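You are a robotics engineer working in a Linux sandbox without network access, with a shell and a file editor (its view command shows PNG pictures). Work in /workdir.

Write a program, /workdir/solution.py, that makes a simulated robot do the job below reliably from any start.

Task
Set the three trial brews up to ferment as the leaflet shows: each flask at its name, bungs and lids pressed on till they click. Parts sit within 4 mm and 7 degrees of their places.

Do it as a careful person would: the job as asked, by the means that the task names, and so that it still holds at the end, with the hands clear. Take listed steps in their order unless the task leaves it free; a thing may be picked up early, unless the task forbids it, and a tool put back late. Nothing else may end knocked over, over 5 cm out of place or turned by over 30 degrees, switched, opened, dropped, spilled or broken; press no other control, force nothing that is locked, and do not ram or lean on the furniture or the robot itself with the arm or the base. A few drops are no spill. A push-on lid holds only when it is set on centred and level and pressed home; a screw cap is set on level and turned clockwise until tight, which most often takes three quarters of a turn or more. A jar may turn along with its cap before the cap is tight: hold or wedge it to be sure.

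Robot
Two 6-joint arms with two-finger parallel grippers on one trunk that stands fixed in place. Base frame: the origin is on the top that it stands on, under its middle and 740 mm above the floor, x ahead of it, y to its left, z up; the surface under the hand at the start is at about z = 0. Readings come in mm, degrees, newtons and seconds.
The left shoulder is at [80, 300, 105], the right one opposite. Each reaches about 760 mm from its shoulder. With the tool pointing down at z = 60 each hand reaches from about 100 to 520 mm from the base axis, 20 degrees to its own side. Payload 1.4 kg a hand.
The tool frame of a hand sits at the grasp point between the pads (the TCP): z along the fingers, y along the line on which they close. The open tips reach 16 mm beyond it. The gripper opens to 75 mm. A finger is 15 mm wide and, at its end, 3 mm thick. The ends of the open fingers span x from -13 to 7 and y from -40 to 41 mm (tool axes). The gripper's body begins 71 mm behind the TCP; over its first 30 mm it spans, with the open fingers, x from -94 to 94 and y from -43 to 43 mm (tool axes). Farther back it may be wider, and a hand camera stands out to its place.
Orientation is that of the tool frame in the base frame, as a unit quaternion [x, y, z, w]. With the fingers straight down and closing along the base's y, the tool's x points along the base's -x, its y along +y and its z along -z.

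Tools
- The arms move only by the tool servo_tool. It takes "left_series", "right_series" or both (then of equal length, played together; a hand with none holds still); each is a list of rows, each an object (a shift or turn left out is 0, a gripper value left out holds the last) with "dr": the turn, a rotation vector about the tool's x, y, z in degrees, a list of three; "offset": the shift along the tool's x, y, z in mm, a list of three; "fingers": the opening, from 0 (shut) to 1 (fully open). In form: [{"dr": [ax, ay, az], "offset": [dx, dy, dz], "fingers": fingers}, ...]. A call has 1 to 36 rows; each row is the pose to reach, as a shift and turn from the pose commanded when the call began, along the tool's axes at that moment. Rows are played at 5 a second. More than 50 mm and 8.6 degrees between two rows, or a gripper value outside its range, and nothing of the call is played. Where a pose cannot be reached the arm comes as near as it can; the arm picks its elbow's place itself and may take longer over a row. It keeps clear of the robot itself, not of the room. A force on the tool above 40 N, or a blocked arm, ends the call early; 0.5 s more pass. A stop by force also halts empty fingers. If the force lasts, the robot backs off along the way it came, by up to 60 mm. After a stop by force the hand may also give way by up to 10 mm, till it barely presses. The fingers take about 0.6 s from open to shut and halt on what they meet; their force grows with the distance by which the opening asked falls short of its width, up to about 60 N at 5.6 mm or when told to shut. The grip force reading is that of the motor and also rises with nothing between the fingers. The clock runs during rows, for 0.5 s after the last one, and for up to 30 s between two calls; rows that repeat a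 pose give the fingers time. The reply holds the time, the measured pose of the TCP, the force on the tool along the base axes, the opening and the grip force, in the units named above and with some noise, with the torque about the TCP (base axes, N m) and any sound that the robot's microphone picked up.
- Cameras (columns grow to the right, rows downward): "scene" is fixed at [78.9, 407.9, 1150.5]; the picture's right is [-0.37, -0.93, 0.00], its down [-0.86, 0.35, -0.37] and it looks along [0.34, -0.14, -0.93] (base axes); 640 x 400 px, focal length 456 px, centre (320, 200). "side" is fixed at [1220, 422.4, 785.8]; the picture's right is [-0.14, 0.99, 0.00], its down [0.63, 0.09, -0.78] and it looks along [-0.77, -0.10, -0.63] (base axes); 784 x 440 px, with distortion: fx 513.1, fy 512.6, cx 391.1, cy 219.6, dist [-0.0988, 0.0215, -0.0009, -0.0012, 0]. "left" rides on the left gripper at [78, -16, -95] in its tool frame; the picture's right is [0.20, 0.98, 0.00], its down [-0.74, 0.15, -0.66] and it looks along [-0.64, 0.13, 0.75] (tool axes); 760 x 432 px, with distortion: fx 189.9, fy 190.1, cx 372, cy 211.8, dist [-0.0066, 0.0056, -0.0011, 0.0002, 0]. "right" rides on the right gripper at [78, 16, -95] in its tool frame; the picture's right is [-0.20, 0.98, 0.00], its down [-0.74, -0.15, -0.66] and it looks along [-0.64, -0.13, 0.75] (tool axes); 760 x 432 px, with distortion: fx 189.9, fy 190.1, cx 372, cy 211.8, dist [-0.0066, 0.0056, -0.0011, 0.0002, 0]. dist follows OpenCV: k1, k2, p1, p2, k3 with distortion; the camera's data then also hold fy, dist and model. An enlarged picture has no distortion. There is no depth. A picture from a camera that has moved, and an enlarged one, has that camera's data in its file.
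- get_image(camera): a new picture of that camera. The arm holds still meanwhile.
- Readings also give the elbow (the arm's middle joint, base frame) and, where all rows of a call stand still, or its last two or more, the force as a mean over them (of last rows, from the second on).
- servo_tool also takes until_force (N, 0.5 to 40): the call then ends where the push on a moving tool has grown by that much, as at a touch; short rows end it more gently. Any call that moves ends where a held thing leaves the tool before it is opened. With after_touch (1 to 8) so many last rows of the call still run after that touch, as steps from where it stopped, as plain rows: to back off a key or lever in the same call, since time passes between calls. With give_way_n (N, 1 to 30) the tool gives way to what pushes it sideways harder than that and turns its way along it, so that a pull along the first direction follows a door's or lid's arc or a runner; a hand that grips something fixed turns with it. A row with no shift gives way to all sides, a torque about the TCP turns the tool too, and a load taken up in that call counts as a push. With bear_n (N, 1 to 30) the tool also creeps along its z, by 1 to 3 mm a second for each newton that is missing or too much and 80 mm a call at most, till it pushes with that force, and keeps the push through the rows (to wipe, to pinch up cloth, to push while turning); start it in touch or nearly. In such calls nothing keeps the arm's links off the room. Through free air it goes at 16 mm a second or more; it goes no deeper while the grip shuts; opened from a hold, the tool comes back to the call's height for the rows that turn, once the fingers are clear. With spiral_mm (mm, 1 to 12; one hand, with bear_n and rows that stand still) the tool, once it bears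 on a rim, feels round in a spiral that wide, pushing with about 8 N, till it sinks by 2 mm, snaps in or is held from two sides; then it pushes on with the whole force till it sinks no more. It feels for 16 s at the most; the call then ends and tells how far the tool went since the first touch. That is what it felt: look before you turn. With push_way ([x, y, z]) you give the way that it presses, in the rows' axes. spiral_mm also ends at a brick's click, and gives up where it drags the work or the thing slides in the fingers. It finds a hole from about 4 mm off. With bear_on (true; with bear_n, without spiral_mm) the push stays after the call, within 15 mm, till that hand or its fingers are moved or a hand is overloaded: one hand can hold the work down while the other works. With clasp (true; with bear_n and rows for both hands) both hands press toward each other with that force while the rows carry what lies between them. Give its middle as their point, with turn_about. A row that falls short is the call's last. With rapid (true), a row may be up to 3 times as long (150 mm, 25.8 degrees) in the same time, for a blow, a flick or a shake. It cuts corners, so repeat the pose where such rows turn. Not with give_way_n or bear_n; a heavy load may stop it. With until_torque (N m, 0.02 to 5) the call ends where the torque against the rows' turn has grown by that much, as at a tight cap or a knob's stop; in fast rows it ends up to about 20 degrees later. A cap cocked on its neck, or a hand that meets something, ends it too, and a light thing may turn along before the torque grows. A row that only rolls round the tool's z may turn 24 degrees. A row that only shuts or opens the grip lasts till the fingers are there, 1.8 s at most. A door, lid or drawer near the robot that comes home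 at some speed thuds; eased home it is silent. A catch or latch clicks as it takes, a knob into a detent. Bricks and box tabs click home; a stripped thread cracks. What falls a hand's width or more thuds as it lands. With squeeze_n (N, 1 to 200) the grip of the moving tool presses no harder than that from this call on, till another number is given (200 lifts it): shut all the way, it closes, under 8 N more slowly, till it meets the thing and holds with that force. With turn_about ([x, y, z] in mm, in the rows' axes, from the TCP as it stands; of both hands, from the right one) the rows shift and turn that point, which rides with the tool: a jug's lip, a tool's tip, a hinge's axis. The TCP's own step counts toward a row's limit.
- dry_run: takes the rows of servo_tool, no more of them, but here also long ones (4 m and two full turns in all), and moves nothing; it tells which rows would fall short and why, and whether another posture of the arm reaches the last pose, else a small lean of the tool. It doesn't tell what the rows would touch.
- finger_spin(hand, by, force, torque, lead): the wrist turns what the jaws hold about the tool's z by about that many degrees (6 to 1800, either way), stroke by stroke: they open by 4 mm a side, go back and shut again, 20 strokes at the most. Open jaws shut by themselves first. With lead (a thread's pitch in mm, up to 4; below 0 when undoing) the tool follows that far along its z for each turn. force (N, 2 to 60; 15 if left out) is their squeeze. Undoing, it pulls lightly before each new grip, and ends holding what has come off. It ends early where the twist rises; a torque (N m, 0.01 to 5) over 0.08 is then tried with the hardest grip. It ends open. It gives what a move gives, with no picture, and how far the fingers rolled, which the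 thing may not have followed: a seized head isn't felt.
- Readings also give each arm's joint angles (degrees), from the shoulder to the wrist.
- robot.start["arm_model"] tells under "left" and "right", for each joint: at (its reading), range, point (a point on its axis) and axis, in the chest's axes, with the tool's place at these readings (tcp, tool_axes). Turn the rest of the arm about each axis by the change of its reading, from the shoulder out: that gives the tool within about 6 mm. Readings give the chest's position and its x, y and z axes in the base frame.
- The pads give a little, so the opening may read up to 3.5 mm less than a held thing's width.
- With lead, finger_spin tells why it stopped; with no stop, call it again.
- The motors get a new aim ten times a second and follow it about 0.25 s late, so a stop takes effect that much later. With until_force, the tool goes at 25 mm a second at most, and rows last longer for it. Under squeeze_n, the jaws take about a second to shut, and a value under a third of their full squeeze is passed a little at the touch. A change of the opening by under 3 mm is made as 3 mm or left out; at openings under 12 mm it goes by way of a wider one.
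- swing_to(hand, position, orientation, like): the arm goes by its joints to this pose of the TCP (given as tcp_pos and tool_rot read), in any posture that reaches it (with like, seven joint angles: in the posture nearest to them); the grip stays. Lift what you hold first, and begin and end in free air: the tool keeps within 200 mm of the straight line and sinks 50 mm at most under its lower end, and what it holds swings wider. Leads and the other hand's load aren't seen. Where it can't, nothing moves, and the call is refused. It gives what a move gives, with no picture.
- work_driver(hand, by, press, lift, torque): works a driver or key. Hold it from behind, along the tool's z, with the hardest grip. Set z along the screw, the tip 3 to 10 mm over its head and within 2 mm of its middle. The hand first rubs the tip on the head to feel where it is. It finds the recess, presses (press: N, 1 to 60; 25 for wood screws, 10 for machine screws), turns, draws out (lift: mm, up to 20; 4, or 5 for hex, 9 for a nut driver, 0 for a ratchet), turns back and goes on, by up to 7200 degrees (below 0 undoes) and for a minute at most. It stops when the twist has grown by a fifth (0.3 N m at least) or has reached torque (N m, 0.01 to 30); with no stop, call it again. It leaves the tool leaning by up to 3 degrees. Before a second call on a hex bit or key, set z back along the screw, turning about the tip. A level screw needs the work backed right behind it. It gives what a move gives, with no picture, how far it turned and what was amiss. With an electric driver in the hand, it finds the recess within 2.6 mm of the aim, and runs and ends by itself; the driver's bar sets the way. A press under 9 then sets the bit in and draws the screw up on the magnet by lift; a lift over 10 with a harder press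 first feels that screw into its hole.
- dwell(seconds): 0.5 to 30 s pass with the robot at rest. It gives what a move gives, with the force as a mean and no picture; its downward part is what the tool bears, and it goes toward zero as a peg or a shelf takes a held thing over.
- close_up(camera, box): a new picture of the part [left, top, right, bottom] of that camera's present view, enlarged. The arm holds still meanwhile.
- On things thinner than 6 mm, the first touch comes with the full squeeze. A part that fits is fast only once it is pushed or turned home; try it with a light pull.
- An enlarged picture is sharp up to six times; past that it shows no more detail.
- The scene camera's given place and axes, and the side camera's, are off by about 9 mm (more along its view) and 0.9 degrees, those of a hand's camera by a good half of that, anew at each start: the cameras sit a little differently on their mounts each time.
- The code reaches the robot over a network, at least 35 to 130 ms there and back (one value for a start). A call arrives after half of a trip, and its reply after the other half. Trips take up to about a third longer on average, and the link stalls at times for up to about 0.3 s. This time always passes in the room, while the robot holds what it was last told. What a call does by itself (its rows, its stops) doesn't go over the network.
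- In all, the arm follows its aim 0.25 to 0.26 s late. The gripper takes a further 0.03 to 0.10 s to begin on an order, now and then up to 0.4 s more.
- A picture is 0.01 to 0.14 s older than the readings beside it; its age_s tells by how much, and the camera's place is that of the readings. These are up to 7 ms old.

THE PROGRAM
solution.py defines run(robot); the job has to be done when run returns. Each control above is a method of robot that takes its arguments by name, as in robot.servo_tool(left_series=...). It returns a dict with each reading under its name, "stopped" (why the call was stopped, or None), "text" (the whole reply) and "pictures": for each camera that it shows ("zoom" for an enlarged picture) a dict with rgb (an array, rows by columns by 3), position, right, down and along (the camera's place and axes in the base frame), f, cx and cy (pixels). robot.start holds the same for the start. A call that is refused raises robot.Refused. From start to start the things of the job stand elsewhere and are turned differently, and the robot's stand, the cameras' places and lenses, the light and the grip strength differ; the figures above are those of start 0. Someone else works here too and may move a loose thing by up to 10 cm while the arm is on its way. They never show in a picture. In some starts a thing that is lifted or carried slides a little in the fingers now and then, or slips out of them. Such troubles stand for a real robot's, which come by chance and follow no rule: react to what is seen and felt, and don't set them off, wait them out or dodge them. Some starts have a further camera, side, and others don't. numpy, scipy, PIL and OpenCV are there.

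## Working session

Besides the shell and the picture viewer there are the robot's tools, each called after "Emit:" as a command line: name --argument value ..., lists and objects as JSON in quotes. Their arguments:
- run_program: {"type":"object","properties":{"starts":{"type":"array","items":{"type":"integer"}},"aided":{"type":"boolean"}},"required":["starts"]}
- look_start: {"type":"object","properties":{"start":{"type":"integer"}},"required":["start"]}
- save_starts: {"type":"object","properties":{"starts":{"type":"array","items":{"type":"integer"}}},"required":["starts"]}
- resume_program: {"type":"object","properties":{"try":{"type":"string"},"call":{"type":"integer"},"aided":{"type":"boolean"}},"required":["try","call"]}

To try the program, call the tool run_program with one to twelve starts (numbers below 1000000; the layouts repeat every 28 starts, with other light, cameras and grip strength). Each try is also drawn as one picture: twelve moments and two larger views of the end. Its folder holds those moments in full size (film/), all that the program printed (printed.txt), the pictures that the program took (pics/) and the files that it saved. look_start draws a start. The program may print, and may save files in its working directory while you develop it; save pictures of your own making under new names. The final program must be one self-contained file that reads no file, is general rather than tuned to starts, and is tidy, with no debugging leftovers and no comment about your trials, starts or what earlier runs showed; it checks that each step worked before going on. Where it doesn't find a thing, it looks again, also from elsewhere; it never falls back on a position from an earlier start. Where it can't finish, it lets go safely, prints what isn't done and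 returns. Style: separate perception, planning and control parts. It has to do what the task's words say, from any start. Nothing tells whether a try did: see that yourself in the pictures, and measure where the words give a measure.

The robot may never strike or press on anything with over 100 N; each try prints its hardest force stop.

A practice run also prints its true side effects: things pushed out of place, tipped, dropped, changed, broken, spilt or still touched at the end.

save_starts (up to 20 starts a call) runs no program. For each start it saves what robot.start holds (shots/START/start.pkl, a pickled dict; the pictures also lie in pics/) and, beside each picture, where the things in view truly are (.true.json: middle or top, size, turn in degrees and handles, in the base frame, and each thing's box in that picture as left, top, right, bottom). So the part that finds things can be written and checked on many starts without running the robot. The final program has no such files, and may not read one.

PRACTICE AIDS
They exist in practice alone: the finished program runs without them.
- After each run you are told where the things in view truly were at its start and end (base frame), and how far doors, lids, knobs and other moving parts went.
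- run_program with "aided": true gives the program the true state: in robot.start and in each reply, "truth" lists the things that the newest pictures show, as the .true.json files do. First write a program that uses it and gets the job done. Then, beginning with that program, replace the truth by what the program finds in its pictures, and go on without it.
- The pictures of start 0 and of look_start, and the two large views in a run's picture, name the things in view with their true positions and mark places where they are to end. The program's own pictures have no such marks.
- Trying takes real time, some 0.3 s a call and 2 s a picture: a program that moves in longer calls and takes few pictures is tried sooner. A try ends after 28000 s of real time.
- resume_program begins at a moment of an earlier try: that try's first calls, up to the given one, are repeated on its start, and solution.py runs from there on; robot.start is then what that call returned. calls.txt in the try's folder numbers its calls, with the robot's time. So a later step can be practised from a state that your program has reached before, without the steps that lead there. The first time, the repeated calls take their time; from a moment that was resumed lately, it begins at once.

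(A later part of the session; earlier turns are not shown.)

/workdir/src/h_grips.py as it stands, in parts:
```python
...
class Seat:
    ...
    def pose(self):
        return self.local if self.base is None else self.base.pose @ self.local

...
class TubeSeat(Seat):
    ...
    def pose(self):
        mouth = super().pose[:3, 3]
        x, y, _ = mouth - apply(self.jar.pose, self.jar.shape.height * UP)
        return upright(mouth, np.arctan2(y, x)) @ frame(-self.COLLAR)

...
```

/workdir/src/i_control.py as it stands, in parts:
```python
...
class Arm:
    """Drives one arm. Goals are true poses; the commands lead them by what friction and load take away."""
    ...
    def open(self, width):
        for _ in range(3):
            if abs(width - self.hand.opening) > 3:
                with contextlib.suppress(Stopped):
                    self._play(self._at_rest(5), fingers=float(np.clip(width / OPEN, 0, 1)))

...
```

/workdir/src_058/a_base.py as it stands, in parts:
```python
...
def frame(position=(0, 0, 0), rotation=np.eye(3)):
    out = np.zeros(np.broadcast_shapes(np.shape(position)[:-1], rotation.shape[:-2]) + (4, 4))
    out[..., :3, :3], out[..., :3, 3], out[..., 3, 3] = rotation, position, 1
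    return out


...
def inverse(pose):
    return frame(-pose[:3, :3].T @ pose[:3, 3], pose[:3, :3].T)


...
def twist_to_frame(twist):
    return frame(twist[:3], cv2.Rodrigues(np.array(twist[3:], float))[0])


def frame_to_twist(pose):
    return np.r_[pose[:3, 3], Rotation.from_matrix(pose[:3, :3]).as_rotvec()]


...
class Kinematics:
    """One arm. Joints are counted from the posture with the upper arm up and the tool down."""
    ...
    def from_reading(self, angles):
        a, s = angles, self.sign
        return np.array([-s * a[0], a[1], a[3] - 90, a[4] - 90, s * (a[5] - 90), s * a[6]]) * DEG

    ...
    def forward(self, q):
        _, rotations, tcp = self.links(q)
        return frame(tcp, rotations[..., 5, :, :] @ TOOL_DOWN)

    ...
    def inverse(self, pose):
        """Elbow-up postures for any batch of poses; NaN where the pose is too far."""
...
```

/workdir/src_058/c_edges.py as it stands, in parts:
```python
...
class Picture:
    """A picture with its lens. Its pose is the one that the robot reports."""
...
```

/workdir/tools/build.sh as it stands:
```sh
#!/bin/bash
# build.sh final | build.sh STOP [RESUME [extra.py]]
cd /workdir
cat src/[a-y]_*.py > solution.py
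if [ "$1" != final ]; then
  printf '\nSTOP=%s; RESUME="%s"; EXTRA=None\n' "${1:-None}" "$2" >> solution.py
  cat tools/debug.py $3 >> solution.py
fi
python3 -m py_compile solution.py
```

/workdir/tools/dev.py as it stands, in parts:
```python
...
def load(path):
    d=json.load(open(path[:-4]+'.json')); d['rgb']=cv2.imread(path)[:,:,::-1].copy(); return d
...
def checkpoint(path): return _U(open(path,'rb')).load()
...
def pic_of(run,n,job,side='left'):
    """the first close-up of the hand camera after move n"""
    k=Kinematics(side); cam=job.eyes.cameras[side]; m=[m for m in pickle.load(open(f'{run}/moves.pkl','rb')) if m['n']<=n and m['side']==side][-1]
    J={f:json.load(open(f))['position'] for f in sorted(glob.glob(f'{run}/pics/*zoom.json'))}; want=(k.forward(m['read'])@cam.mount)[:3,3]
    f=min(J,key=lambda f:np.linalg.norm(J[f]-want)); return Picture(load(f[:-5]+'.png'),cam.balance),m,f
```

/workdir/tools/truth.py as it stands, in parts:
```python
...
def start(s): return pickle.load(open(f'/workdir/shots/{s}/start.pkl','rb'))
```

```bash
cd /workdir && cat > /tmp/p.py <<'E'
exec(open('/workdir/tools/dev.py').read())
run='runs/068_start20'; job=checkpoint(sorted(glob.glob(run+'/ck_*.pkl'))[0]); cam=job.eyes.cameras['left']; K=cam.parent.kinematics
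M=pickle.load(open(run+'/moves.pkl','rb'))
for m in M:
    if 616<=m['n']<=631:
        pic,_,f=pic_of(run,m['n'],job); q=K.inverse(pic.pose@inverse(cam.mount))
        print(m['n'],np.degrees(q-m['read']),(K.forward(q)-K.forward(m['read']))[:3,3],np.degrees(m['cmds'][-1]-m['read']),np.degrees(m['bias']))
print(np.degrees(q))
for s in (0,1,2,3):
    S=pickle.load(open(f'shots/{s}/start.pkl','rb')); d=S['pictures']['left']; 
    T=frame(S['left_tcp_pos'],Rotation.from_quat(S['left_tool_rot']).as_matrix()); print(list(d),frame_to_twist(inverse(T)@Picture(d).pose), d['position'], d['right'])
E
python3 /tmp/p.py
```

```text
616 [ 0.17 -0.4   0.53 -0.12 -0.11 -0.15] [-0.4   1.94 -0.01] [ 0.33  1.05 -0.22 -0.36  0.21  0.34] [0. 0. 0. 0. 0. 0.]
619 [ 0.07 -0.33  0.49 -0.17  0.    0.01] [-0.62  1.4  -0.28] [ 0.2   0.74  0.27 -0.53  0.53  0.45] [ 0.05  0.25 -0.44 -0.11 -0.1  -0.03]
621 [ 0.13 -0.39  0.54 -0.15 -0.05 -0.13] [-0.49  1.8  -0.12] [ 0.2   0.62 -0.02 -0.09  0.26  0.34] [-0.02  0.14 -0.29 -0.23  0.07  0.02]
623 [-0.34  0.14 -0.26  0.42  0.61 -0.17] [-0.83 -0.16 -0.52] [ 0.25  0.51  0.22 -0.44  0.07  0.26] [-0.04  0.02 -0.42  0.01 -0.05 -0.03]
625 [ 0.03 -0.35  0.45 -0.4   0.6   0.01] [1.27 1.44 0.08] [ 0.21  0.6   0.01 -0.36  0.27  0.32] [-0.02 -0.1  -0.32 -0.12 -0.22 -0.09]
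627 [-0.09 -0.43  0.67 -0.39  0.4   0.1 ] [-0.63  1.33 -0.51] [ 0.05  0.59  0.19 -0.44  0.24  0.42] [-0.03 -0.08 -0.41 -0.1  -0.14 -0.09]
629 [-0.29  0.46 -0.78  0.88  1.   -0.11] [ 0.72  0.37 -0.62] [ 0.07  0.78 -0.01 -0.41  0.53  0.36] [-0.18 -0.08 -0.33 -0.15 -0.14 -0.02]
631 [-0.28  0.32 -0.71  1.07  0.39 -0.17] [-1.35  0.18  0.06] [ 0.08  0.75 -0.05 -0.18  0.13  0.29] [-0.18  0.05 -0.43 -0.14  0.05 -0.04]
[-47.35  16.15   3.69 -47.46 -24.19 -41.89]
['position', 'right', 'down', 'along', 'f', 'cx', 'cy', 'fy', 'dist', 'model', 'age_s', 'rgb'] [ 77.95 -17.07 -94.72  -0.6   -0.49   1.3 ] [321.9 278.4 204.5] [-0.2   0.98 -0.  ]
['position', 'right', 'down', 'along', 'f', 'cx', 'cy', 'fy', 'dist', 'model', 'age_s', 'rgb'] [ 77.09 -15.37 -95.09  -0.6   -0.49   1.31] [321.7 280.6 208.7] [-0.2   0.98 -0.  ]
['position', 'right', 'down', 'along', 'f', 'cx', 'cy', 'fy', 'dist', 'model', 'age_s', 'rgb'] [ 77.87 -14.57 -94.78  -0.6   -0.49   1.31] [320.2 281.5 209.2] [-0.21  0.98 -0.  ]
['position', 'right', 'down', 'along', 'f', 'cx', 'cy', 'fy', 'dist', 'model', 'age_s', 'rgb'] [ 77.25 -14.87 -95.26  -0.6   -0.49   1.3 ] [318.7 281.  211. ] [-0.21  0.98 -0.  ]
```

```bash
cd /workdir && python3 -c "
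import pickle
S=pickle.load(open('shots/1/start.pkl','rb')); d=S['pictures']['left']; print(d['position'].tolist(),d['right'].tolist(),S['left_tcp_pos'],S['left_tool_rot'], {k:v['rgb'].shape for k,v in S['pictures'].items()})"; cat $(ls runs/068_start20/pics/*zoom.json | sed -n 200p); echo; head -12 runs/068_start20/calls.txt | cut -c1-200;  sed -n 615,622p runs/068_start20/calls.txt | cut -c1-200; ls runs/068_start20/pics | head; cat runs/068_start20/pics/000_left.json; echo; cat runs/068_start20/pics/00[1-4]_left.json
```

```text
[321.7, 280.6, 208.7] [-0.2048, 0.9788, -0.0048] [397.2, 295.7, 112.3] [-0.002, 1.0, -0.003, -0.008] {'scene': (400, 640, 3), 'right': (432, 760, 3), 'left': (432, 760, 3), 'side': (440, 784, 3)}
{"position": [388.4, 372.0, 261.1], "right": [-0.4064, 0.9105, -0.075], "down": [0.2618, 0.1948, 0.9453], "along": [0.8754, 0.3646, -0.3175], "f": 381.9, "cx": 369.9, "cy": 423.6, "age_s": 0.048}
1 0.1 s get_image
2 0.1 s get_image
3 0.2 s get_image
4 0.2 s get_image
5 0.3 s get_image
6 0.4 s get_image
7 1.2 s swing_to
8 4.1 s servo_tool
9 6.5 s servo_tool
10 6.5 s get_image
11 6.6 s close_up
12 7.4 s swing_to
615 633.4 s close_up
616 635.6 s servo_tool
617 635.6 s close_up
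618 635.8 s close_up
619 638.0 s servo_tool
620 638.1 s close_up
621 640.4 s servo_tool
622 640.4 s close_up
000_left.json
000_left.png
000_right.json
000_right.png
000_scene.json
000_scene.png
000_side.json
000_side.png
001_scene.json
001_scene.png
{"position": [321.4, 281.0, 210.1], "right": [-0.2035, 0.9791, -0.0078], "down": [0.747, 0.1605, 0.6452], "along": [0.6329, 0.1255, -0.764], "f": 189.9, "cx": 372.0, "cy": 211.8, "fy": 190.1, "dist": [-0.0066, 0.0056, -0.0011, 0.0002, 0], "model": "radial", "age_s": 0.019}
{"position": [321.5, 280.9, 210.1], "right": [-0.203, 0.9792, -0.0081], "down": [0.747, 0.1603, 0.6453], "along": [0.6331, 0.125, -0.7639], "f": 189.9, "cx": 372.0, "cy": 211.8, "fy": 190.1, "dist": [-0.0066, 0.0056, -0.0011, 0.0002, 0], "model": "radial", "age_s": 0.043}
```

```bash
cd /workdir && cat > tools/x76.py <<'E'
_R=[]
_read0=Arm._read
def _rd(self, reply):
    _R.append((self.side, {k[len(self.side)+1:]:v for k,v in reply.items() if k.startswith(self.side+'_')})); pickle.dump(_R,open('reads.pkl','wb')); _read0(self, reply)
Arm._read=_rd
E
tools/build.sh 1 "" tools/x76.py; cut -c1-150 runs/068_start45/log.txt | grep -v "round\| miss " | sed -n '/checkpoint.*placed 2/,/checkpoint.*placed 3/p' | head -70
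```

```text
== checkpoint 174 placed 2 real 260 wait 240
[174 t166] place plum:pl cider:ci
 chose ('plum', 'plum') 0.08 [822.5 334.3]
 [174 t166] park R 1.22
 [174 t166] take L plum h5/p100
  [180] left plum 61/60 at [822.5 333.   -0. ] tilt 0.0
  [183] left plum 53/53 at [823.4 332.4  -0.1] tilt 0.0
  [185] left plum 54/53 at [823.9 332.   -0.1] tilt 0.0
  [187] left plum 55/52 at [824.3 331.7  -0.1] tilt 0.0
  [188] shut 36.4 51.6
  [189] left plum 54/53 at [141.5   1.1 -13.6] tilt 0.2 w 36.4
  [194] left plum 55/55 at [141.5   1.1 -13.5] tilt 1.6 w 36.4
  [199] left plum 53/52 at [141.5   1.1 -13.5] tilt 2.6 w 36.4
  [205] left plum 53/50 at [141.5   1.2 -13.4] tilt 3.3 w 36.4
 [205 t198] put L on stand
  leaving -1.0 h37/p100
  true [('flask', [816, 337, 100], -140, 3)]
  FAIL put the plum can't be set down as it is held
 [205 t198] recover the plum can't be set down as it is held
 [205 t198] put L on stand
  leaving -1.0 h37/p100
  true [('flask', [816, 337, 100], -140, 3)]
  FAIL put the plum can't be set down as it is held
 [205 t198] recover the plum can't be set down as it is held
 [205 t198] put L on stand
  leaving -1.0 h37/p100
  true [('flask', [816, 337, 100], -140, 3)]
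  FAIL put the plum can't be set down as it is held
[205 t198] recover the plum can't be set down as it is held
leaving -1.0 h-180/p100
leaving -1.0 h-180/p100
leaving -1.0 h-180/p100
leaving -1.0 h-180/p100
leaving -1.0 h-180/p100
leaving 0.1 h23/p100
[205 t198] put L on bench
 leaving 0.1 h23/p100
 [223] scene plum 76/77 off [-3.9  0.4 29.8] tilt [0.9 0. ] w 36.4
 [224] side plum 70/70 off [-3.9  0.6 29.8] tilt [ 0.9 -0. ] w 36.4
 [225] left plum 58/56 off [-4.   0.7 29.7] tilt [ 0.9 -0. ] w 36.4
 [230] left plum 55/55 off [-4.2  1.7  8.8] tilt [ 1.3 -0.1] w 36.4
 [235] left plum 58/54 off [-1.   0.9  9.5] tilt [0.3 0.2] w 36.4
 [235 t220] _lower L on bench h23/p100
  [240] left plum 57/56 off [-1.5  0.7 -0.7] tilt [0.5 0. ] w 36.4
  [241] bear 2.0 [449.1 492.3 140.9] F [0.0, 0.0, 2.7]
  [241] press 2.0 [449.1 492.3 140.9] F [0.0, 0.0, 2.7]
  [242] left plum 56/57 off [-1.4  2.3 -0.4] tilt [0.5 0.2] w 36.4
 [242 t226] _let_go L on bench h23/p100
  [243] bear 0.0 [449.5 491.  140.8] F [2.7, -0.6, -0.8]
 true [('flask', [456, 497, 78], -122, 0)]
[244 t229] confirm L plum on bench
 [246] left plum 51/52 at [459. 496.  -0.] tilt 0.9
[246 t232] place plum:pl cider:ci
 chose ('plum', 'plum') 1.18 [458.8 495.9]
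 [246 t232] park R 1.22
 [246 t232] take L plum h22/p35
  [252] left plum 66/66 at [458.6 495.6  -0.1] tilt 0.2
  [255] left plum 69/69 at [458.6 495.6  -0.1] tilt 0.2
  [256] shut 36.4 51.5
  [257] left plum 65/66 at [ 87.6   1.1 117.1] tilt 0.1 w 36.4
  [259] left plum 65/65 at [ 87.8   1.1 116.9] tilt 0.6 w 36.4
 [259 t250] put L on stand
  leaving 0.76 h-0/p36
  [265] scene stand 81/81 off [-0.7  1.7 36.3] tilt [0.5 0.2] w 36.4
  [266] side stand 87/87, plum 62/62 off [-1.3  1.9 36.5] tilt [0.5 0.1] w 36.4
  [267] left stand 82/84, plum 68/68 off [-1.5  1.6 36.5] tilt [0.6 0.1] w 36.4
  [269] left stand 80/80, plum 67/67 off [-3.4  2.7 29.2] tilt [ 0.7 -0.2] w 36.4
  [271] left stand 81/81, plum 68/68 off [-0.3  1.  22. ] tilt [ 0.1 -0. ] w 36.4
  [271 t263] _lower L on stand h-0/p36
   [273] left stand 79/79, plum 69/69 off [-1.3 -0.4 11.4] tilt [0.3 0.2] w 36.4
```

Emit:
run_program --starts '[20]' --aided true

```text
start 20: the program ran to its end; ended at 96 s after 108 calls; force stops 0; side effects: none; picture: runs/069_start20/film.png
truly, at the start (base frame, mm): flask stand middle [434.0, 287.0, 12.0], turned -117.0 degrees; cider flask middle [655.0, 473.0, 78.0], turned -126.0 degrees; plum wine flask middle [802.0, 350.0, 78.0], turned -110.0 degrees; ginger beer flask middle [562.0, 566.0, 78.0], turned -173.0 degrees; catch jar middle [712.0, 397.0, 58.0], turned -164.0 degrees; airlock cup middle [318.0, -39.0, 52.0], turned -125.0 degrees; airlock float middle [339.0, 45.0, 15.0], turned -166.0 degrees; airlock cup middle [278.0, -96.0, 52.0], turned -125.0 degrees; airlock float middle [137.0, 202.0, 15.0], turned -110.0 degrees; blow-off tube middle [274.0, -185.0, 88.0], turned 145.0 degrees; bored bung middle [422.0, 50.0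, 14.0], turned -168.0 degrees; bored bung middle [226.0, -8.0, 14.0], turned -126.0 degrees; bored bung middle [156.0, -69.0, 14.0], turned -123.0 degrees; airlock lid middle [117.0, 131.0, 6.0], turned -124.0 degrees; airlock lid middle [95.0, -4.0, 6.0], turned -130.0 degrees; airlock holder middle [275.0, -100.0, 35.0], turned -125.0 degrees
truly, at the end (base frame, mm): flask stand middle [434.0, 287.0, 12.0], turned -117.0 degrees; cider flask middle [655.0, 473.0, 78.0], turned -126.0 degrees; plum wine flask middle [802.0, 350.0, 78.0], turned -110.0 degrees; ginger beer flask middle [562.0, 566.0, 78.0], turned -173.0 degrees; catch jar middle [367.0, 145.0, 66.0], turned 132.0 degrees; airlock cup middle [318.0, -39.0, 52.0], turned -125.0 degrees; airlock float middle [339.0, 45.0, 15.0], turned -166.0 degrees; airlock cup middle [278.0, -96.0, 52.0], turned -125.0 degrees; airlock float middle [137.0, 202.0, 15.0], turned -110.0 degrees; blow-off tube middle [274.0, -185.0, 88.0], turned 145.0 degrees; bored bung middle [422.0, 50.0, 14.0], turned -168.0 degrees; bored bung middle [226.0, -8.0, 14.0], turned -126.0 degrees; bored bung middle [156.0, -69.0, 14.0], turned -123.0 degrees; airlock lid middle [117.0, 131.0, 6.0], turned -124.0 degrees; airlock lid middle [95.0, -4.0, 6.0], turned -130.0 degrees; airlock holder middle [275.0, -100.0, 35.0], turned -125.0 degrees
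survey 57 shift [-1. -5.] []
CI -121,106,-8 PL -183,293,-8 GI -372,-19,-8 WA 2,-1,0 TUBE 384,66,-54/t1
own wa 1.4,-0.8
placed 1 calls 108 sim 96 real 147 wait 136 []
```

```bash
cd /workdir && cat > /tmp/p.py <<'E'
exec(open('/workdir/tools/dev.py').read())
R=pickle.load(open('runs/069_start20/reads.pkl','rb')); K=Kinematics('left')
for side,r in R[::2]:
    if side!='left': continue
    q=K.from_reading(r['joint angles']); T=K.forward(q); P=frame(r['tcp_pos'],Rotation.from_quat(r['tool_rot']).as_matrix())
    print(np.degrees(q).round(1), (P-T)[:3,3], np.degrees(frame_to_twist(inverse(T)@P)[3:]), np.degrees(K.inverse(P)-q))
E
python3 /tmp/p.py;  cut -c1-150 runs/068_start45/log.txt | grep -v "round\| miss " | sed -n '/\[4[3-9][0-9]/,/\[53[0-9]/p' | head -70; cut -c1-150 runs/068_start20/log.txt | sed -n '/checkpoint 57/,/\[90/p'
```

```text
[ -0.5  25.3 -13.8 -10.7  -0.6   0.5] [0.21 0.17 0.12] [-0.02 -0.    0.  ] [ 0.02  0.05 -0.1   0.05  0.02 -0.02]
[ -0.5  25.3 -13.8 -10.7  -0.6   0.5] [ 0.31 -0.13  0.12] [-0.02 -0.12  0.  ] [-0.03 -0.04  0.01 -0.09  0.02  0.02]
[ -0.5 -19.9 -10.  -12.5   0.   -0.1] [ 0.15 -0.06  0.04] [-0.02 -0.05  0.02] [-0.05 -0.02  0.04 -0.07  0.06  0.01]
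[ 70.2 -24.9  -4.8 -13.3   0.    0. ] [-0.25 -0.12  0.49] [-0.02 -0.04 -0.01] [ 0.06  0.01 -0.13  0.08 -0.02 -0.04]
[-29.3 -23.8  -5.6 -13.5   1.2  -1.8] [ 0.11  0.02 -0.47] [0.   0.18 0.01] [ 0.02  0.12 -0.03  0.1  -0.01 -0.02]
[ 25.1 -24.5  -5.4 -13.2   2.   -1.4] [-0.12 -0.26  0.14] [ 0.01 -0.02  0.03] [-0.07 -0.03 -0.02  0.03  0.03  0.02]
[ -1.   41.4 -21.1 -81.7  35.1  17. ] [ 0.14 -0.64  0.23] [0.12 0.08 0.02] [-0.03  0.01 -0.14  0.19 -0.11  0.03]
[  1.7  51.1 -33.2 -80.4  33.1  15.4] [ 0.07 -0.14 -0.11] [ 0.06  0.03 -0.02] [ 0.    0.   -0.    0.01 -0.07  0.02]
[  1.5  51.1 -33.5 -80.4  33.1  15.3] [-0.15 -0.06  0.16] [-0.03 -0.01  0.08] [-0.02 -0.03  0.01  0.02  0.05 -0.07]
[  1.6  51.8 -40.7 -72.6  32.7  15.8] [ 0.14 -0.06  0.51] [ 0.04 -0.03 -0.04] [ 0.   -0.   -0.08  0.03 -0.03  0.01]
[-26.7 -27.1  51.6 -90.2   0.8  -0.4] [-0.17 -0.19 -0.13] [ 0.02 -0.09 -0.01] [-0.05 -0.05  0.13 -0.16  0.03  0.03]
[-26.7 -27.6  53.6 -92.3   0.7  -0.3] [ 0.1  -0.12 -0.11] [ 0.05 -0.03  0.07] [ 0.01  0.03  0.03 -0.09 -0.05 -0.07]
[-26.7 -27.7  54.2 -93.3   0.6  -0.1] [-0.17 -0.28  0.18] [ 0.07 -0.02 -0.01] [-0.03 -0.03 -0.01  0.02 -0.04  0.02]
[-26.9 -27.2  54.3 -93.9   0.   -0.3] [-0.01  0.18 -0.3 ] [-0.08 -0.04  0.02] [-0.03 -0.02  0.12 -0.14  0.1  -0.01]
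[-27.  -26.3  57.1 -97.9   0.4  -0.2] [-0.15  0.11 -0.12] [ 0.08 -0.02 -0.05] [ 0.08 -0.05  0.07 -0.04 -0.15  0.02]
[ -27.7  -25.2   59.1 -100.7    1.3    0.3] [-0.29 -0.11 -0.04] [0.04 0.01 0.04] [-0.04 -0.05  0.03  0.03 -0.   -0.02]
[ -27.6  -25.3   59.1 -100.8    1.2    0.2] [ 0.05  0.23 -0.26] [-0.05  0.1  -0.1 ] [ 0.04  0.04 -0.04  0.1   0.01  0.08]
 [40] fit stand [433. 255.] (0.19, 238)
 [40] fit stand [433. 255.] (0.81, 226)
 missing []
 [42 t27] park L -0.52
 [43 t34] park R 0.52
 [46 t36] park L 0.44
 [47 t40] park R 0.00
== checkpoint 50 placed 0 real 74 wait 64
[50 t40] place water:wa ginger:gi plum:pl cider:ci
 chose ('water', 'water') 0.98 [691.3 267.6]
 [50 t40] park R 1.22
 [50 t40] take L water h1/p60
  [56] left water 91/91 at [693.  272.4  -0.2] tilt 0.1
  [59] left water 79/81 at [693.  272.4  -0.2] tilt 0.1
  [61] left water 85/84 at [693.  272.4  -0.2] tilt 0.0
  [62] shut 49.5 36.1
  [63] left water 92/92 at [92.7  0.4 54. ] tilt 0.1 w 49.5
  [65] left water 90/90 at [92.7  0.4 54.1] tilt 1.3 w 49.5
  [67] left water 91/91 at [92.7  0.4 54.2] tilt 1.3 w 49.5
 [67 t63] put L on stand
  leaving 0.8 h-23/p60
  [73] scene stand 81/81 off [-3.8 -1.5 35. ] tilt [0.6 0. ] w 49.5
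  [74] side stand 87/87, water 83/82 off [-3.8 -1.5 35. ] tilt [0.6 0. ] w 49.5
  [75] left stand 71/70, water 81/82 off [-3.8 -1.4 34.9] tilt [0.6 0.1] w 49.5
  [77] left stand 69/70, water 86/86 off [-5.5  2.4 26.9] tilt [0.8 0.1] w 49.5
  [79] left stand 70/70, water 86/86 off [-1.6 -1.1 25.3] tilt [ 0.3 -0. ] w 49.5
  [81] left stand 71/71, water 87/87 off [-1.8  0.6 21.3] tilt [0.2 0.1] w 49.5
  [83] left stand 70/70, water 82/82 off [-1.1  0.6 22.6] tilt [-0.1  0.1] w 49.5
  [83 t81] _lower L on stand h-23/p60
   [85] left stand 70/70, water 84/84 off [-0.8 -0.5 10.3] tilt [ 0.3 -0.1] w 49.5
   [87] left stand 68/67, water 81/81 off [-1.3 -1.3  2.1] tilt [-0.1 -0.5] w 49.5
   [88] bear 2.0 [320.4 161.5 115.4] F [2.0, -1.4, 1.5]
   [88] press 2.0 [320.4 161.5 115.4] F [2.0, -1.4, 1.5]
   [89] left stand 68/68, water 84/86 off [-3.  -0.4  0.1] tilt [ 0.3 -0.3] w 49.4
  [89 t88] _let_go L on stand h-23/p60
   [90] bear 0.0 [319.6 159.9 115.1] F [0.9, -1.4, 0.3]
  true [('h jar', [322, 160, 66], -165, 0)]
 [91 t91] confirm L water on stand
  [93] left stand 72/71, water 92/92 at [156.9   4.6   7.8] tilt 0.5
== checkpoint 93 placed 1 real 157 wait 142
[93 t94] place ginger:gi plum:pl cider:ci
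 chose ('ginger', 'ginger') 0.8 [707.6 588.5]
 [93 t94] park R 1.22
 [93 t94] take L ginger h11/p85
  [100] left ginger 44/43 at [708.2 588.1  -0. ] tilt 0.0
  [103] left ginger 55/55 at [708.5 588.1  -0. ] tilt 0.0
  [105] left ginger 47/47 at [707.9 588.9  -0. ] tilt 0.0
  [106] shut 36.5 52.1
  [107] left ginger 51/50 at [142.    0.4  13.3] tilt 0.1 w 36.5
  [112] left ginger 54/54 at [142.1   0.9  13.3] tilt 0.9 w 36.4
 [112 t118] put L on stand
  leaving 0.66 h-17/p85
  [134] scene stand 77/77, ginger 69/71 off [-4.3 -1.1 35.1] tilt [0.6 0.3] w 36.4
  [135] side stand 86/86, ginger 66/66 off [-4.1 -0.7 35.3] tilt [0.5 0.1] w 36.4
  [136] left ginger 53/53 off [-4.3 -0.6 35.2] tilt [0.6 0. ] w 36.4
  [137] scene stand 77/77 at [441.2 259.1   0.3] tilt 0.0
  [142] left stand 72/75, ginger 56/55 off [-3.3  0.5 27.8] tilt [0.5 0.1] w 36.4
  [147] left stand 80/74, ginger 56/55 off [-1.9  0.5 22. ] tilt [0.2 0.2] w 36.4
  [152] left stand 76/76, ginger 53/53 off [-0.8 -0.4 24.5] tilt [-0.  -0.1] w 36.4
  [152 t146] _lower L on stand h-17/p85
   [157] left stand 75/76, ginger 54/53 off [-3.3 -0.6 16.6] tilt [ 0.5 -0. ] w 36.4
   [162] left stand 78/78, ginger 52/55 off [-1.  -0.4  9.4] tilt [-0.   0.2] w 36.4
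   [167] left stand 76/79, ginger 54/57 off [-1.   1.2  1.1] tilt [0.2 0.1] w 36.4
   [168] bear 2.0 [394.  215.9 150.9] F [1.0, -1.2, 2.9]
   [168] press 2.0 [394.  215.9 150.9] F [1.0, -1.2, 2.9]
   [169] left stand 73/79, ginger 52/55 off [-1.6  0.8 -0.3] tilt [0.5 0.1] w 36.4
  [169 t159] _let_go L on stand h-17/p85
   [170] bear 0.0 [393.6 216.2 150.3] F [2.0, -2.0, -1.2]
  true [('flask', [395, 217, 86], 163, 0)]
 [171 t163] confirm L ginger on stand
== checkpoint 57 placed 0 real 77 wait 67
[57 t38] place water:wa ginger:gi plum:pl cider:ci
 chose ('water', 'water') 0.78 [714.4 390.4]
 [57 t38] park R 1.22
 [57 t38] take L water h37/p65
  [58] round scene st ho tu pl ci gi 
  [60] round left pl ci wa 
  strayed left [('ginger', array([567., 557.]))]
  [61] left ginger NO 36/37 at [567.1 556.9   0. ] tilt 0.1
  [63] fit ginger [563. 556.] (0.63, 197)
  again scene ginger True [567. 557.]
  [65] round left ci wa 
  strayed left [('ginger', array([567., 557.]))]
  [66] left ginger NO 34/35 at [567.3 556.6  -0. ] tilt 0.0
  [68] fit ginger [563. 556.] (0.64, 197)
  again scene ginger True [567.3 556.8]
  [69] left water 75/76 at [716.7 386.7  -0. ] tilt 0.1
  [70] glide miss [ 0.5  0.3 -1.4] z 113.4
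  [71] come_in miss [-0.9 -0.3 -2.1] z 105.8
  [72] left water 77/77 at [716.6 386.9  -0. ] tilt 0.2
  [73] come_in miss [ 0.3  0.6 -0.6] z 107.4
  [74] left water 75/76 at [716.6 387.   -0. ] tilt 0.2
  [75] shut 51.0 35.3
  [76] left water 79/81 at [97.8 -0.4 45.1] tilt 0.7 w 51.0
  !! 77 ['stopped in row 7 (left hand): the held thing left the tool; the commanded pose is now the measured one']
  lead from 1.0 to 7.0 [-0.1  0.9 -0.4  0.1  0.3  0.1] planned [ 0.  -0.9 -0.6 -2.1  0.4  0. ] F [-2.9, 0.1, -0.7]
  FAIL glide stopped in row 7 (left hand): the held thing left the tool; the commanded pose is now the measured one
[77 t58] recover stopped in row 7 (left hand): the held thing left the tool; the commanded pose is now the measured one
 [78] glide miss [ 0.   1.  -1.7] z 151.2
 [79 t61] find water
  [81] fit water [684. 412.] (0.08, 69)
  again scene water False [727.  388.7]
  [83] fit water [719. 403.] (0.92, 94)
  again right water True [712.4 387.8]
[83 t61] place water:wa ginger:gi plum:pl cider:ci
 chose ('water', 'water') 0.69 [712.4 387.8]
 [83 t61] park R 1.22
 [83 t61] take L water h27/p60
  [85] round scene st tu ci gi 
  [86] round left pl wa 
  strayed left [('ginger', array([567., 558.]))]
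  [87] left ginger 41/39 at [567.  558.5   0.1] tilt 0.1
  [89] round left wa 
  strayed left [('ginger', array([567., 559.]))]
  [90] left ginger 43/44 at [566.8 558.5   0.1] tilt 0.1
```

```bash
cd /workdir && cat >> tools/dev.py <<'E'
def pic_files(run):
    """call number -> json file of its picture (whole tries only)"""
    calls=[int(l.split()[0]) for l in open(run+'/calls.txt') if l.split()[-1] in ('get_image','close_up')]
    fs=sorted((f for f in glob.glob(run+'/pics/*.json') if 'true' not in f and int(f.split('/')[-1].split('_')[0])>0),key=lambda f:int(f.split('/')[-1].split('_')[0]))
    return dict(zip(calls,fs))
def pic_at(run,n,balance=np.ones(3)): return Picture(load(pic_files(run)[n][:-5]+'.png'),balance)
E
cat > /tmp/p.py <<'E'
exec(open('/workdir/tools/dev.py').read())
for s in (20,5,45):
  run=f'runs/068_start{s}'; job=checkpoint(sorted(glob.glob(run+'/ck_*.pkl'))[0]); cam=job.eyes.cameras['left']; K=cam.parent.kinematics
  M=pickle.load(open(run+'/moves.pkl','rb')); F=pic_files(run); D=[]
  for m in M:
    if m['n']+1 in F and m['side']=='left':
        d=json.load(open(F[m['n']+1])); d['rgb']=np.zeros((2,2,3)); T=Picture(d).pose@inverse(cam.mount); e=(T-K.forward(m['read']))[:3,3]
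        if np.linalg.norm(e)<10: D.append(e)
        if s==20 and 616<=m['n']<=631: print(m['n'],F[m['n']+1][-14:],e,np.degrees(K.inverse(T)-m['read']),np.degrees(m['cmds'][-1]-m['cmds'][-3]))
  print(s,np.median(D,0),np.percentile(np.linalg.norm(D,axis=1),[50,80,95]))
E
python3 /tmp/p.py;  cut -c1-150 runs/068_start45/log.txt | grep -v "round\| miss " | sed -n '/checkpoint.*placed 5/,/find plum/p' | head -70
```

```text
616 /655_zoom.json [-0.4   1.94 -0.01] [ 0.17 -0.4   0.53 -0.12 -0.11 -0.15] [ 0.1   0.11  0.31 -0.34  0.11  0.1 ]
619 /658_zoom.json [-0.62  1.4  -0.28] [ 0.07 -0.33  0.49 -0.17  0.    0.01] [ 0.1   0.11  0.3  -0.33  0.11  0.1 ]
621 /660_zoom.json [-0.49  1.8  -0.12] [ 0.13 -0.39  0.54 -0.15 -0.05 -0.13] [ 0.1   0.11  0.3  -0.33  0.11  0.1 ]
623 /662_zoom.json [-0.85  1.65 -0.48] [ 0.08 -0.39  0.61 -0.21 -0.06 -0.06] [ 0.1   0.11  0.3  -0.33  0.11  0.1 ]
625 /664_zoom.json [-0.63  1.91  0.09] [ 0.12 -0.45  0.57 -0.15 -0.04 -0.1 ] [ 0.1   0.11  0.3  -0.33  0.11  0.1 ]
627 /666_zoom.json [-0.68  1.86 -0.24] [ 0.1  -0.39  0.54 -0.12  0.   -0.08] [ 0.1   0.11  0.3  -0.33  0.11  0.1 ]
629 /668_zoom.json [-0.71  1.84 -0.06] [ 0.1  -0.42  0.55 -0.12 -0.01 -0.1 ] [ 0.1   0.11  0.3  -0.33  0.11  0.1 ]
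631 /670_zoom.json [-0.51  1.73 -0.26] [ 0.11 -0.38  0.55 -0.18 -0.02 -0.08] [ 0.1   0.11  0.3  -0.33  0.11  0.1 ]
20 [-0.22  0.52 -0.38] [0.82 1.64 1.98]
5 [-0.47  0.04  0.51] [0.82 1.09 1.45]
45 [-1.26  0.78  0.73] [1.59 2.27 2.46]
== checkpoint 424 placed 5 real 671 wait 620
[424 t436] place bung:pl bung:ci
 chose ('bung', 'plum') 1.1 [219.6   5.5]
 [424 t436] park R 1.22
 [424 t436] take L bung h-53/p30
  [430] left bung 85/86 at [219.7   5.8   0. ] tilt 0.0
  [433] left bung 88/87 at [219.7   5.8   0. ] tilt 0.0
  [435] left bung 87/87 at [219.7   5.8   0. ] tilt 0.0
  [437] left bung 87/87 at [219.7   5.8   0. ] tilt 0.0
  [438] shut 28.4 36.1
  [439] left bung 80/81 at [16.2  1.2 34.7] tilt 0.2 w 28.4
  [441] left bung 77/78 at [16.1  1.3 34.8] tilt 0.2 w 28.3
 [441 t458] put L on plum
  leaving 0.81 h-3/p30
  [447] side plum 74/74, bung 85/84 off [ 1.3  0.6 37.6] tilt [ 0.5 -0.1] w 28.3
  [448] left plum 73/73, bung 78/78 off [ 1.3  0.7 37.6] tilt [ 0.5 -0.1] w 28.3
  [450] left plum 72/72, bung 76/76 off [-2.5  0.6 27.7] tilt [0.8 0.2] w 35.6
  [452] left plum 72/72, bung 75/75 off [-1.6  0.8 23.8] tilt [ 0.6 -0.4] w 35.8
  [454] left plum 71/71, bung 76/76 off [-1.9  0.3 22.9] tilt [0.3 0.2] w 35.8
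  [456] left plum 71/71, bung 75/75 off [-1.1 -0.  22.1] tilt [0.4 0.1] w 35.8
  [456 t476] _lower L on plum h-3/p30
   [458] left plum 71/71, bung 74/74 off [-0.4 -0.  13.7] tilt [-0.1  0.1] w 35.8
   [459] bear 8.4 [472.2 276.7 186.3] F [2.9, -0.5, 3.0]
   [459] press 8.4 [472.2 276.7 186.3] F [2.9, -0.5, 3.0]
   [460] left plum 61/61, bung 79/80 off [-3.1 -0.5  1.3] tilt [2.1 0.1] w 35.8
  [460 t480] _fasten L on plum 
   [461] bear 11.2 [473.7 275.8 185. ] F [2.0, -0.1, 12.5]
   [461] press 11.2 [473.7 275.8 185. ] F [2.0, -0.1, 12.5]
   [462] left plum 62/62, bung 76/75 off [-0.7 -0.4 -0.2] tilt [0.4 0.1] w 35.8
   [463] bear 0.0 [472.7 274.9 184.8] F [-3.1, -0.3, -3.0]
   [465] left plum 62/62, bung 80/80 off [-0.6  1.   1.7] tilt [-0. -0.] w 35.8
   [467] bear 11.2 [473.7 275.9 185.2] F [0.6, 0.2, 10.6]
   [467] press 11.2 [473.7 275.9 185.2] F [0.6, 0.2, 10.6]
   [468] left plum 61/61, bung 79/79 off [-1.   1.2  0.2] tilt [ 0.5 -0.2] w 35.8
   [469] bear 0.0 [473.2 275.3 184.8] F [-0.2, 0.0, 0.6]
   [471] left plum 62/62, bung 79/79 off [-1.1 -0.6  0.1] tilt [0.2 0.1] w 35.8
   [473] left plum 64/64, bung 83/83 off [-0.3 -0.5  2.1] tilt [0.3 0.1] w 35.8
   [475] bear 11.2 [473.5 278.6 185.3] F [2.1, -0.2, 12.5]
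   [475] press 11.2 [473.5 278.6 185.3] F [2.1, -0.2, 12.5]
   [476] left plum 61/62, bung 80/81 off [-1.3 -0.1  0.4] tilt [0.4 0.1] w 35.8
  [476 t502] _let_go L on plum h-25/p30
   [477] bear 0.0 [473.3 276.8 185.1] F [-1.0, -0.4, -0.5]
  true [('stand', [443, 260, 12], -142, 0), ('flask', [477, 280, 86], -147, 0), (' bung', [476, 280, 161], -128, 0)]
 [478 t506] confirm L bung on plum
  [480] left plum 60/60, bung 87/86 at [  1.1  -0.1 139.3] tilt 0.1
  FAIL confirm the bung doesn't sit as it should
[480 t509] recover the bung doesn't sit as it should
[480 t509] place bung:pl bung:ci
 chose ('bung', 'plum') 1.18 [476.3 278.2]
 [480 t509] park R 1.22
 [480 t509] take L bung h-0/p35
  [485] left bung 92/92 at [  0.9  -0.2 139. ] tilt 0.1
  [488] left bung 91/92 at [  1.   -0.2 139.1] tilt 0.1
  !! 489 ['heard: snap']
  [489] shut 36.6 40.8
  [490] left bung 78/77 at [14.9  1.3 30.4] tilt 0.3 w 36.6
  [492] left plum 62/63 at [-39.2   5.2   7.7] tilt 0.2
  [493] left bung 86/78 at [14.8  1.3 30.5] tilt 1.7 w 36.6
  [495] left plum NO 15/25 at [-39.2   5.2   7.7] tilt 0.2
  [496] left bung 69/69 at [13.3  1.5 31.4] tilt 1.4 w 36.5
  [498] left plum NO 17/25 at [-39.2   5.2   7.7] tilt 0.2
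  [499] left bung 71/71 at [13.3  1.5 31.4] tilt 5.4 w 36.5
  [501] left plum NO 15/24 at [-39.2   5.2   7.7] tilt 0.2
  [502] left bung 72/72 at [13.2  1.5 31.4] tilt 5.4 w 36.5
 [502 t531] put L on plum
  leaving 0.96 h-1/p29
  [507] side plum NO 8/37, bung 58/82 off [-10.8   3.4  18.4] tilt [ 5.6 -5.7] w 36.5
  [508] left plum NO 17/27, bung 67/65 off [-10.5   1.4  17.4] tilt [ 4.9 -1.4] w 36.5
  [509] side plum NO 8/35 at [-39.2   5.2   7.7] tilt 0.2
  [509 t533] _let_go L on plum h-1/p29
```

```bash
cd /workdir && cat > /tmp/p.py <<'E'
exec(open('/workdir/tools/dev.py').read())
from scipy.optimize import least_squares
for s in (20,5,45,12):
  run=f'runs/068_start{s}'; job=checkpoint(sorted(glob.glob(run+'/ck_*.pkl'))[0]); cam=job.eyes.cameras['left']; K=cam.parent.kinematics
  M=pickle.load(open(run+'/moves.pkl','rb')); F=pic_files(run); A=[];P=[];by=[]
  for m in M:
    if m['n']+1 in F and m['side']=='left':
        d=json.load(open(F[m['n']+1])); d['rgb']=np.zeros((2,2,3)); p=Picture(d).pose; T=K.forward(m['read'])
        if np.linalg.norm((p-T@cam.mount)[:3,3])<10: A.append(T);P.append(p);by.append(m['by'])
  A=np.array(A);P=np.array(P)
  def res(x):
      E=np.linalg.inv(twist_to_frame(x[:6])@A@cam.mount@twist_to_frame(x[6:]))@P
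      return np.c_[E[:,:3,3],200*Rotation.from_matrix(E[:,:3,:3]).as_rotvec()].ravel()
  r=least_squares(res,np.zeros(12),loss='soft_l1',f_scale=.3); e=np.linalg.norm(r.fun.reshape(-1,6)[:,:3],axis=1)
  print(s,r.x[:3],np.degrees(r.x[3:6]),(cam.mount@twist_to_frame(r.x[6:]))[:3,3],np.percentile(e,[50,80,95,100]),[(by[k],round(e[k],1)) for k in np.argsort(-e)[:4]])
E
python3 /tmp/p.py
```

```text
20 [0.23 1.31 0.02] [-0.02 -0.   -0.  ] [ 77.87 -16.13 -94.91] [0.23 0.34 0.44 0.63] [('_ramp', np.float64(0.6)), ('shut', np.float64(0.5)), ('_move', np.float64(0.5)), ('_move', np.float64(0.5))]
5 [-1.03 -0.17 -0.05] [ 0.03  0.02 -0.  ] [ 77.86 -16.11 -94.92] [0.23 0.32 0.42 0.56] [('_move', np.float64(0.6)), ('_move', np.float64(0.5)), ('_move', np.float64(0.5)), ('_move', np.float64(0.5))]
45 [-0.73  1.21  0.45] [-0.02  0.04  0.01] [ 77.99 -16.15 -94.75] [0.26 0.36 0.51 1.3 ] [('_move', np.float64(1.3)), ('_move', np.float64(1.1)), ('_move', np.float64(0.9)), ('_ramp', np.float64(0.8))]
12 [-1.29  0.3   0.31] [0.02 0.07 0.01] [ 77.91 -16.08 -94.9 ] [0.24 0.37 0.51 0.75] [('_move', np.float64(0.8)), ('_move', np.float64(0.7)), ('_move', np.float64(0.7)), ('_move', np.float64(0.7))]
```

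```bash
cd /workdir && wc src/* && cat tools/build.sh && ls runs | tail -20
```

```text
   226   1140   8761 src/a_base.py
   395   2499  19832 src/b_shapes.py
   197   1272  10725 src/c_edges.py
   225   1066   9653 src/d_world.py
   238   1367  13022 src/e_eyes.py
   264   1757  15665 src/f_find.py
   216   1293  11921 src/g_plan.py
   312   1939  15631 src/h_grips.py
   200   1113  10833 src/i_control.py
   347   1691  16275 src/j_handle.py
   207    866   9241 src/k_task.py
  2827  16003 141559 total
#!/bin/bash
# build.sh final | build.sh STOP [RESUME [extra.py]]
cd /workdir
cat src/[a-y]_*.py > solution.py
if [ "$1" != final ]; then
  printf '\nSTOP=%s; RESUME="%s"; EXTRA=None\n' "${1:-None}" "$2" >> solution.py
  cat tools/debug.py $3 >> solution.py
fi
python3 -m py_compile solution.py
061_start0
062_start41
063_start41
064_start41
065_start41
066_start41
067_start28
068_start12
068_start14
068_start18
068_start19
068_start20
068_start21
068_start36
068_start4
068_start45
068_start5
068_start7
068_start9
069_start20
```

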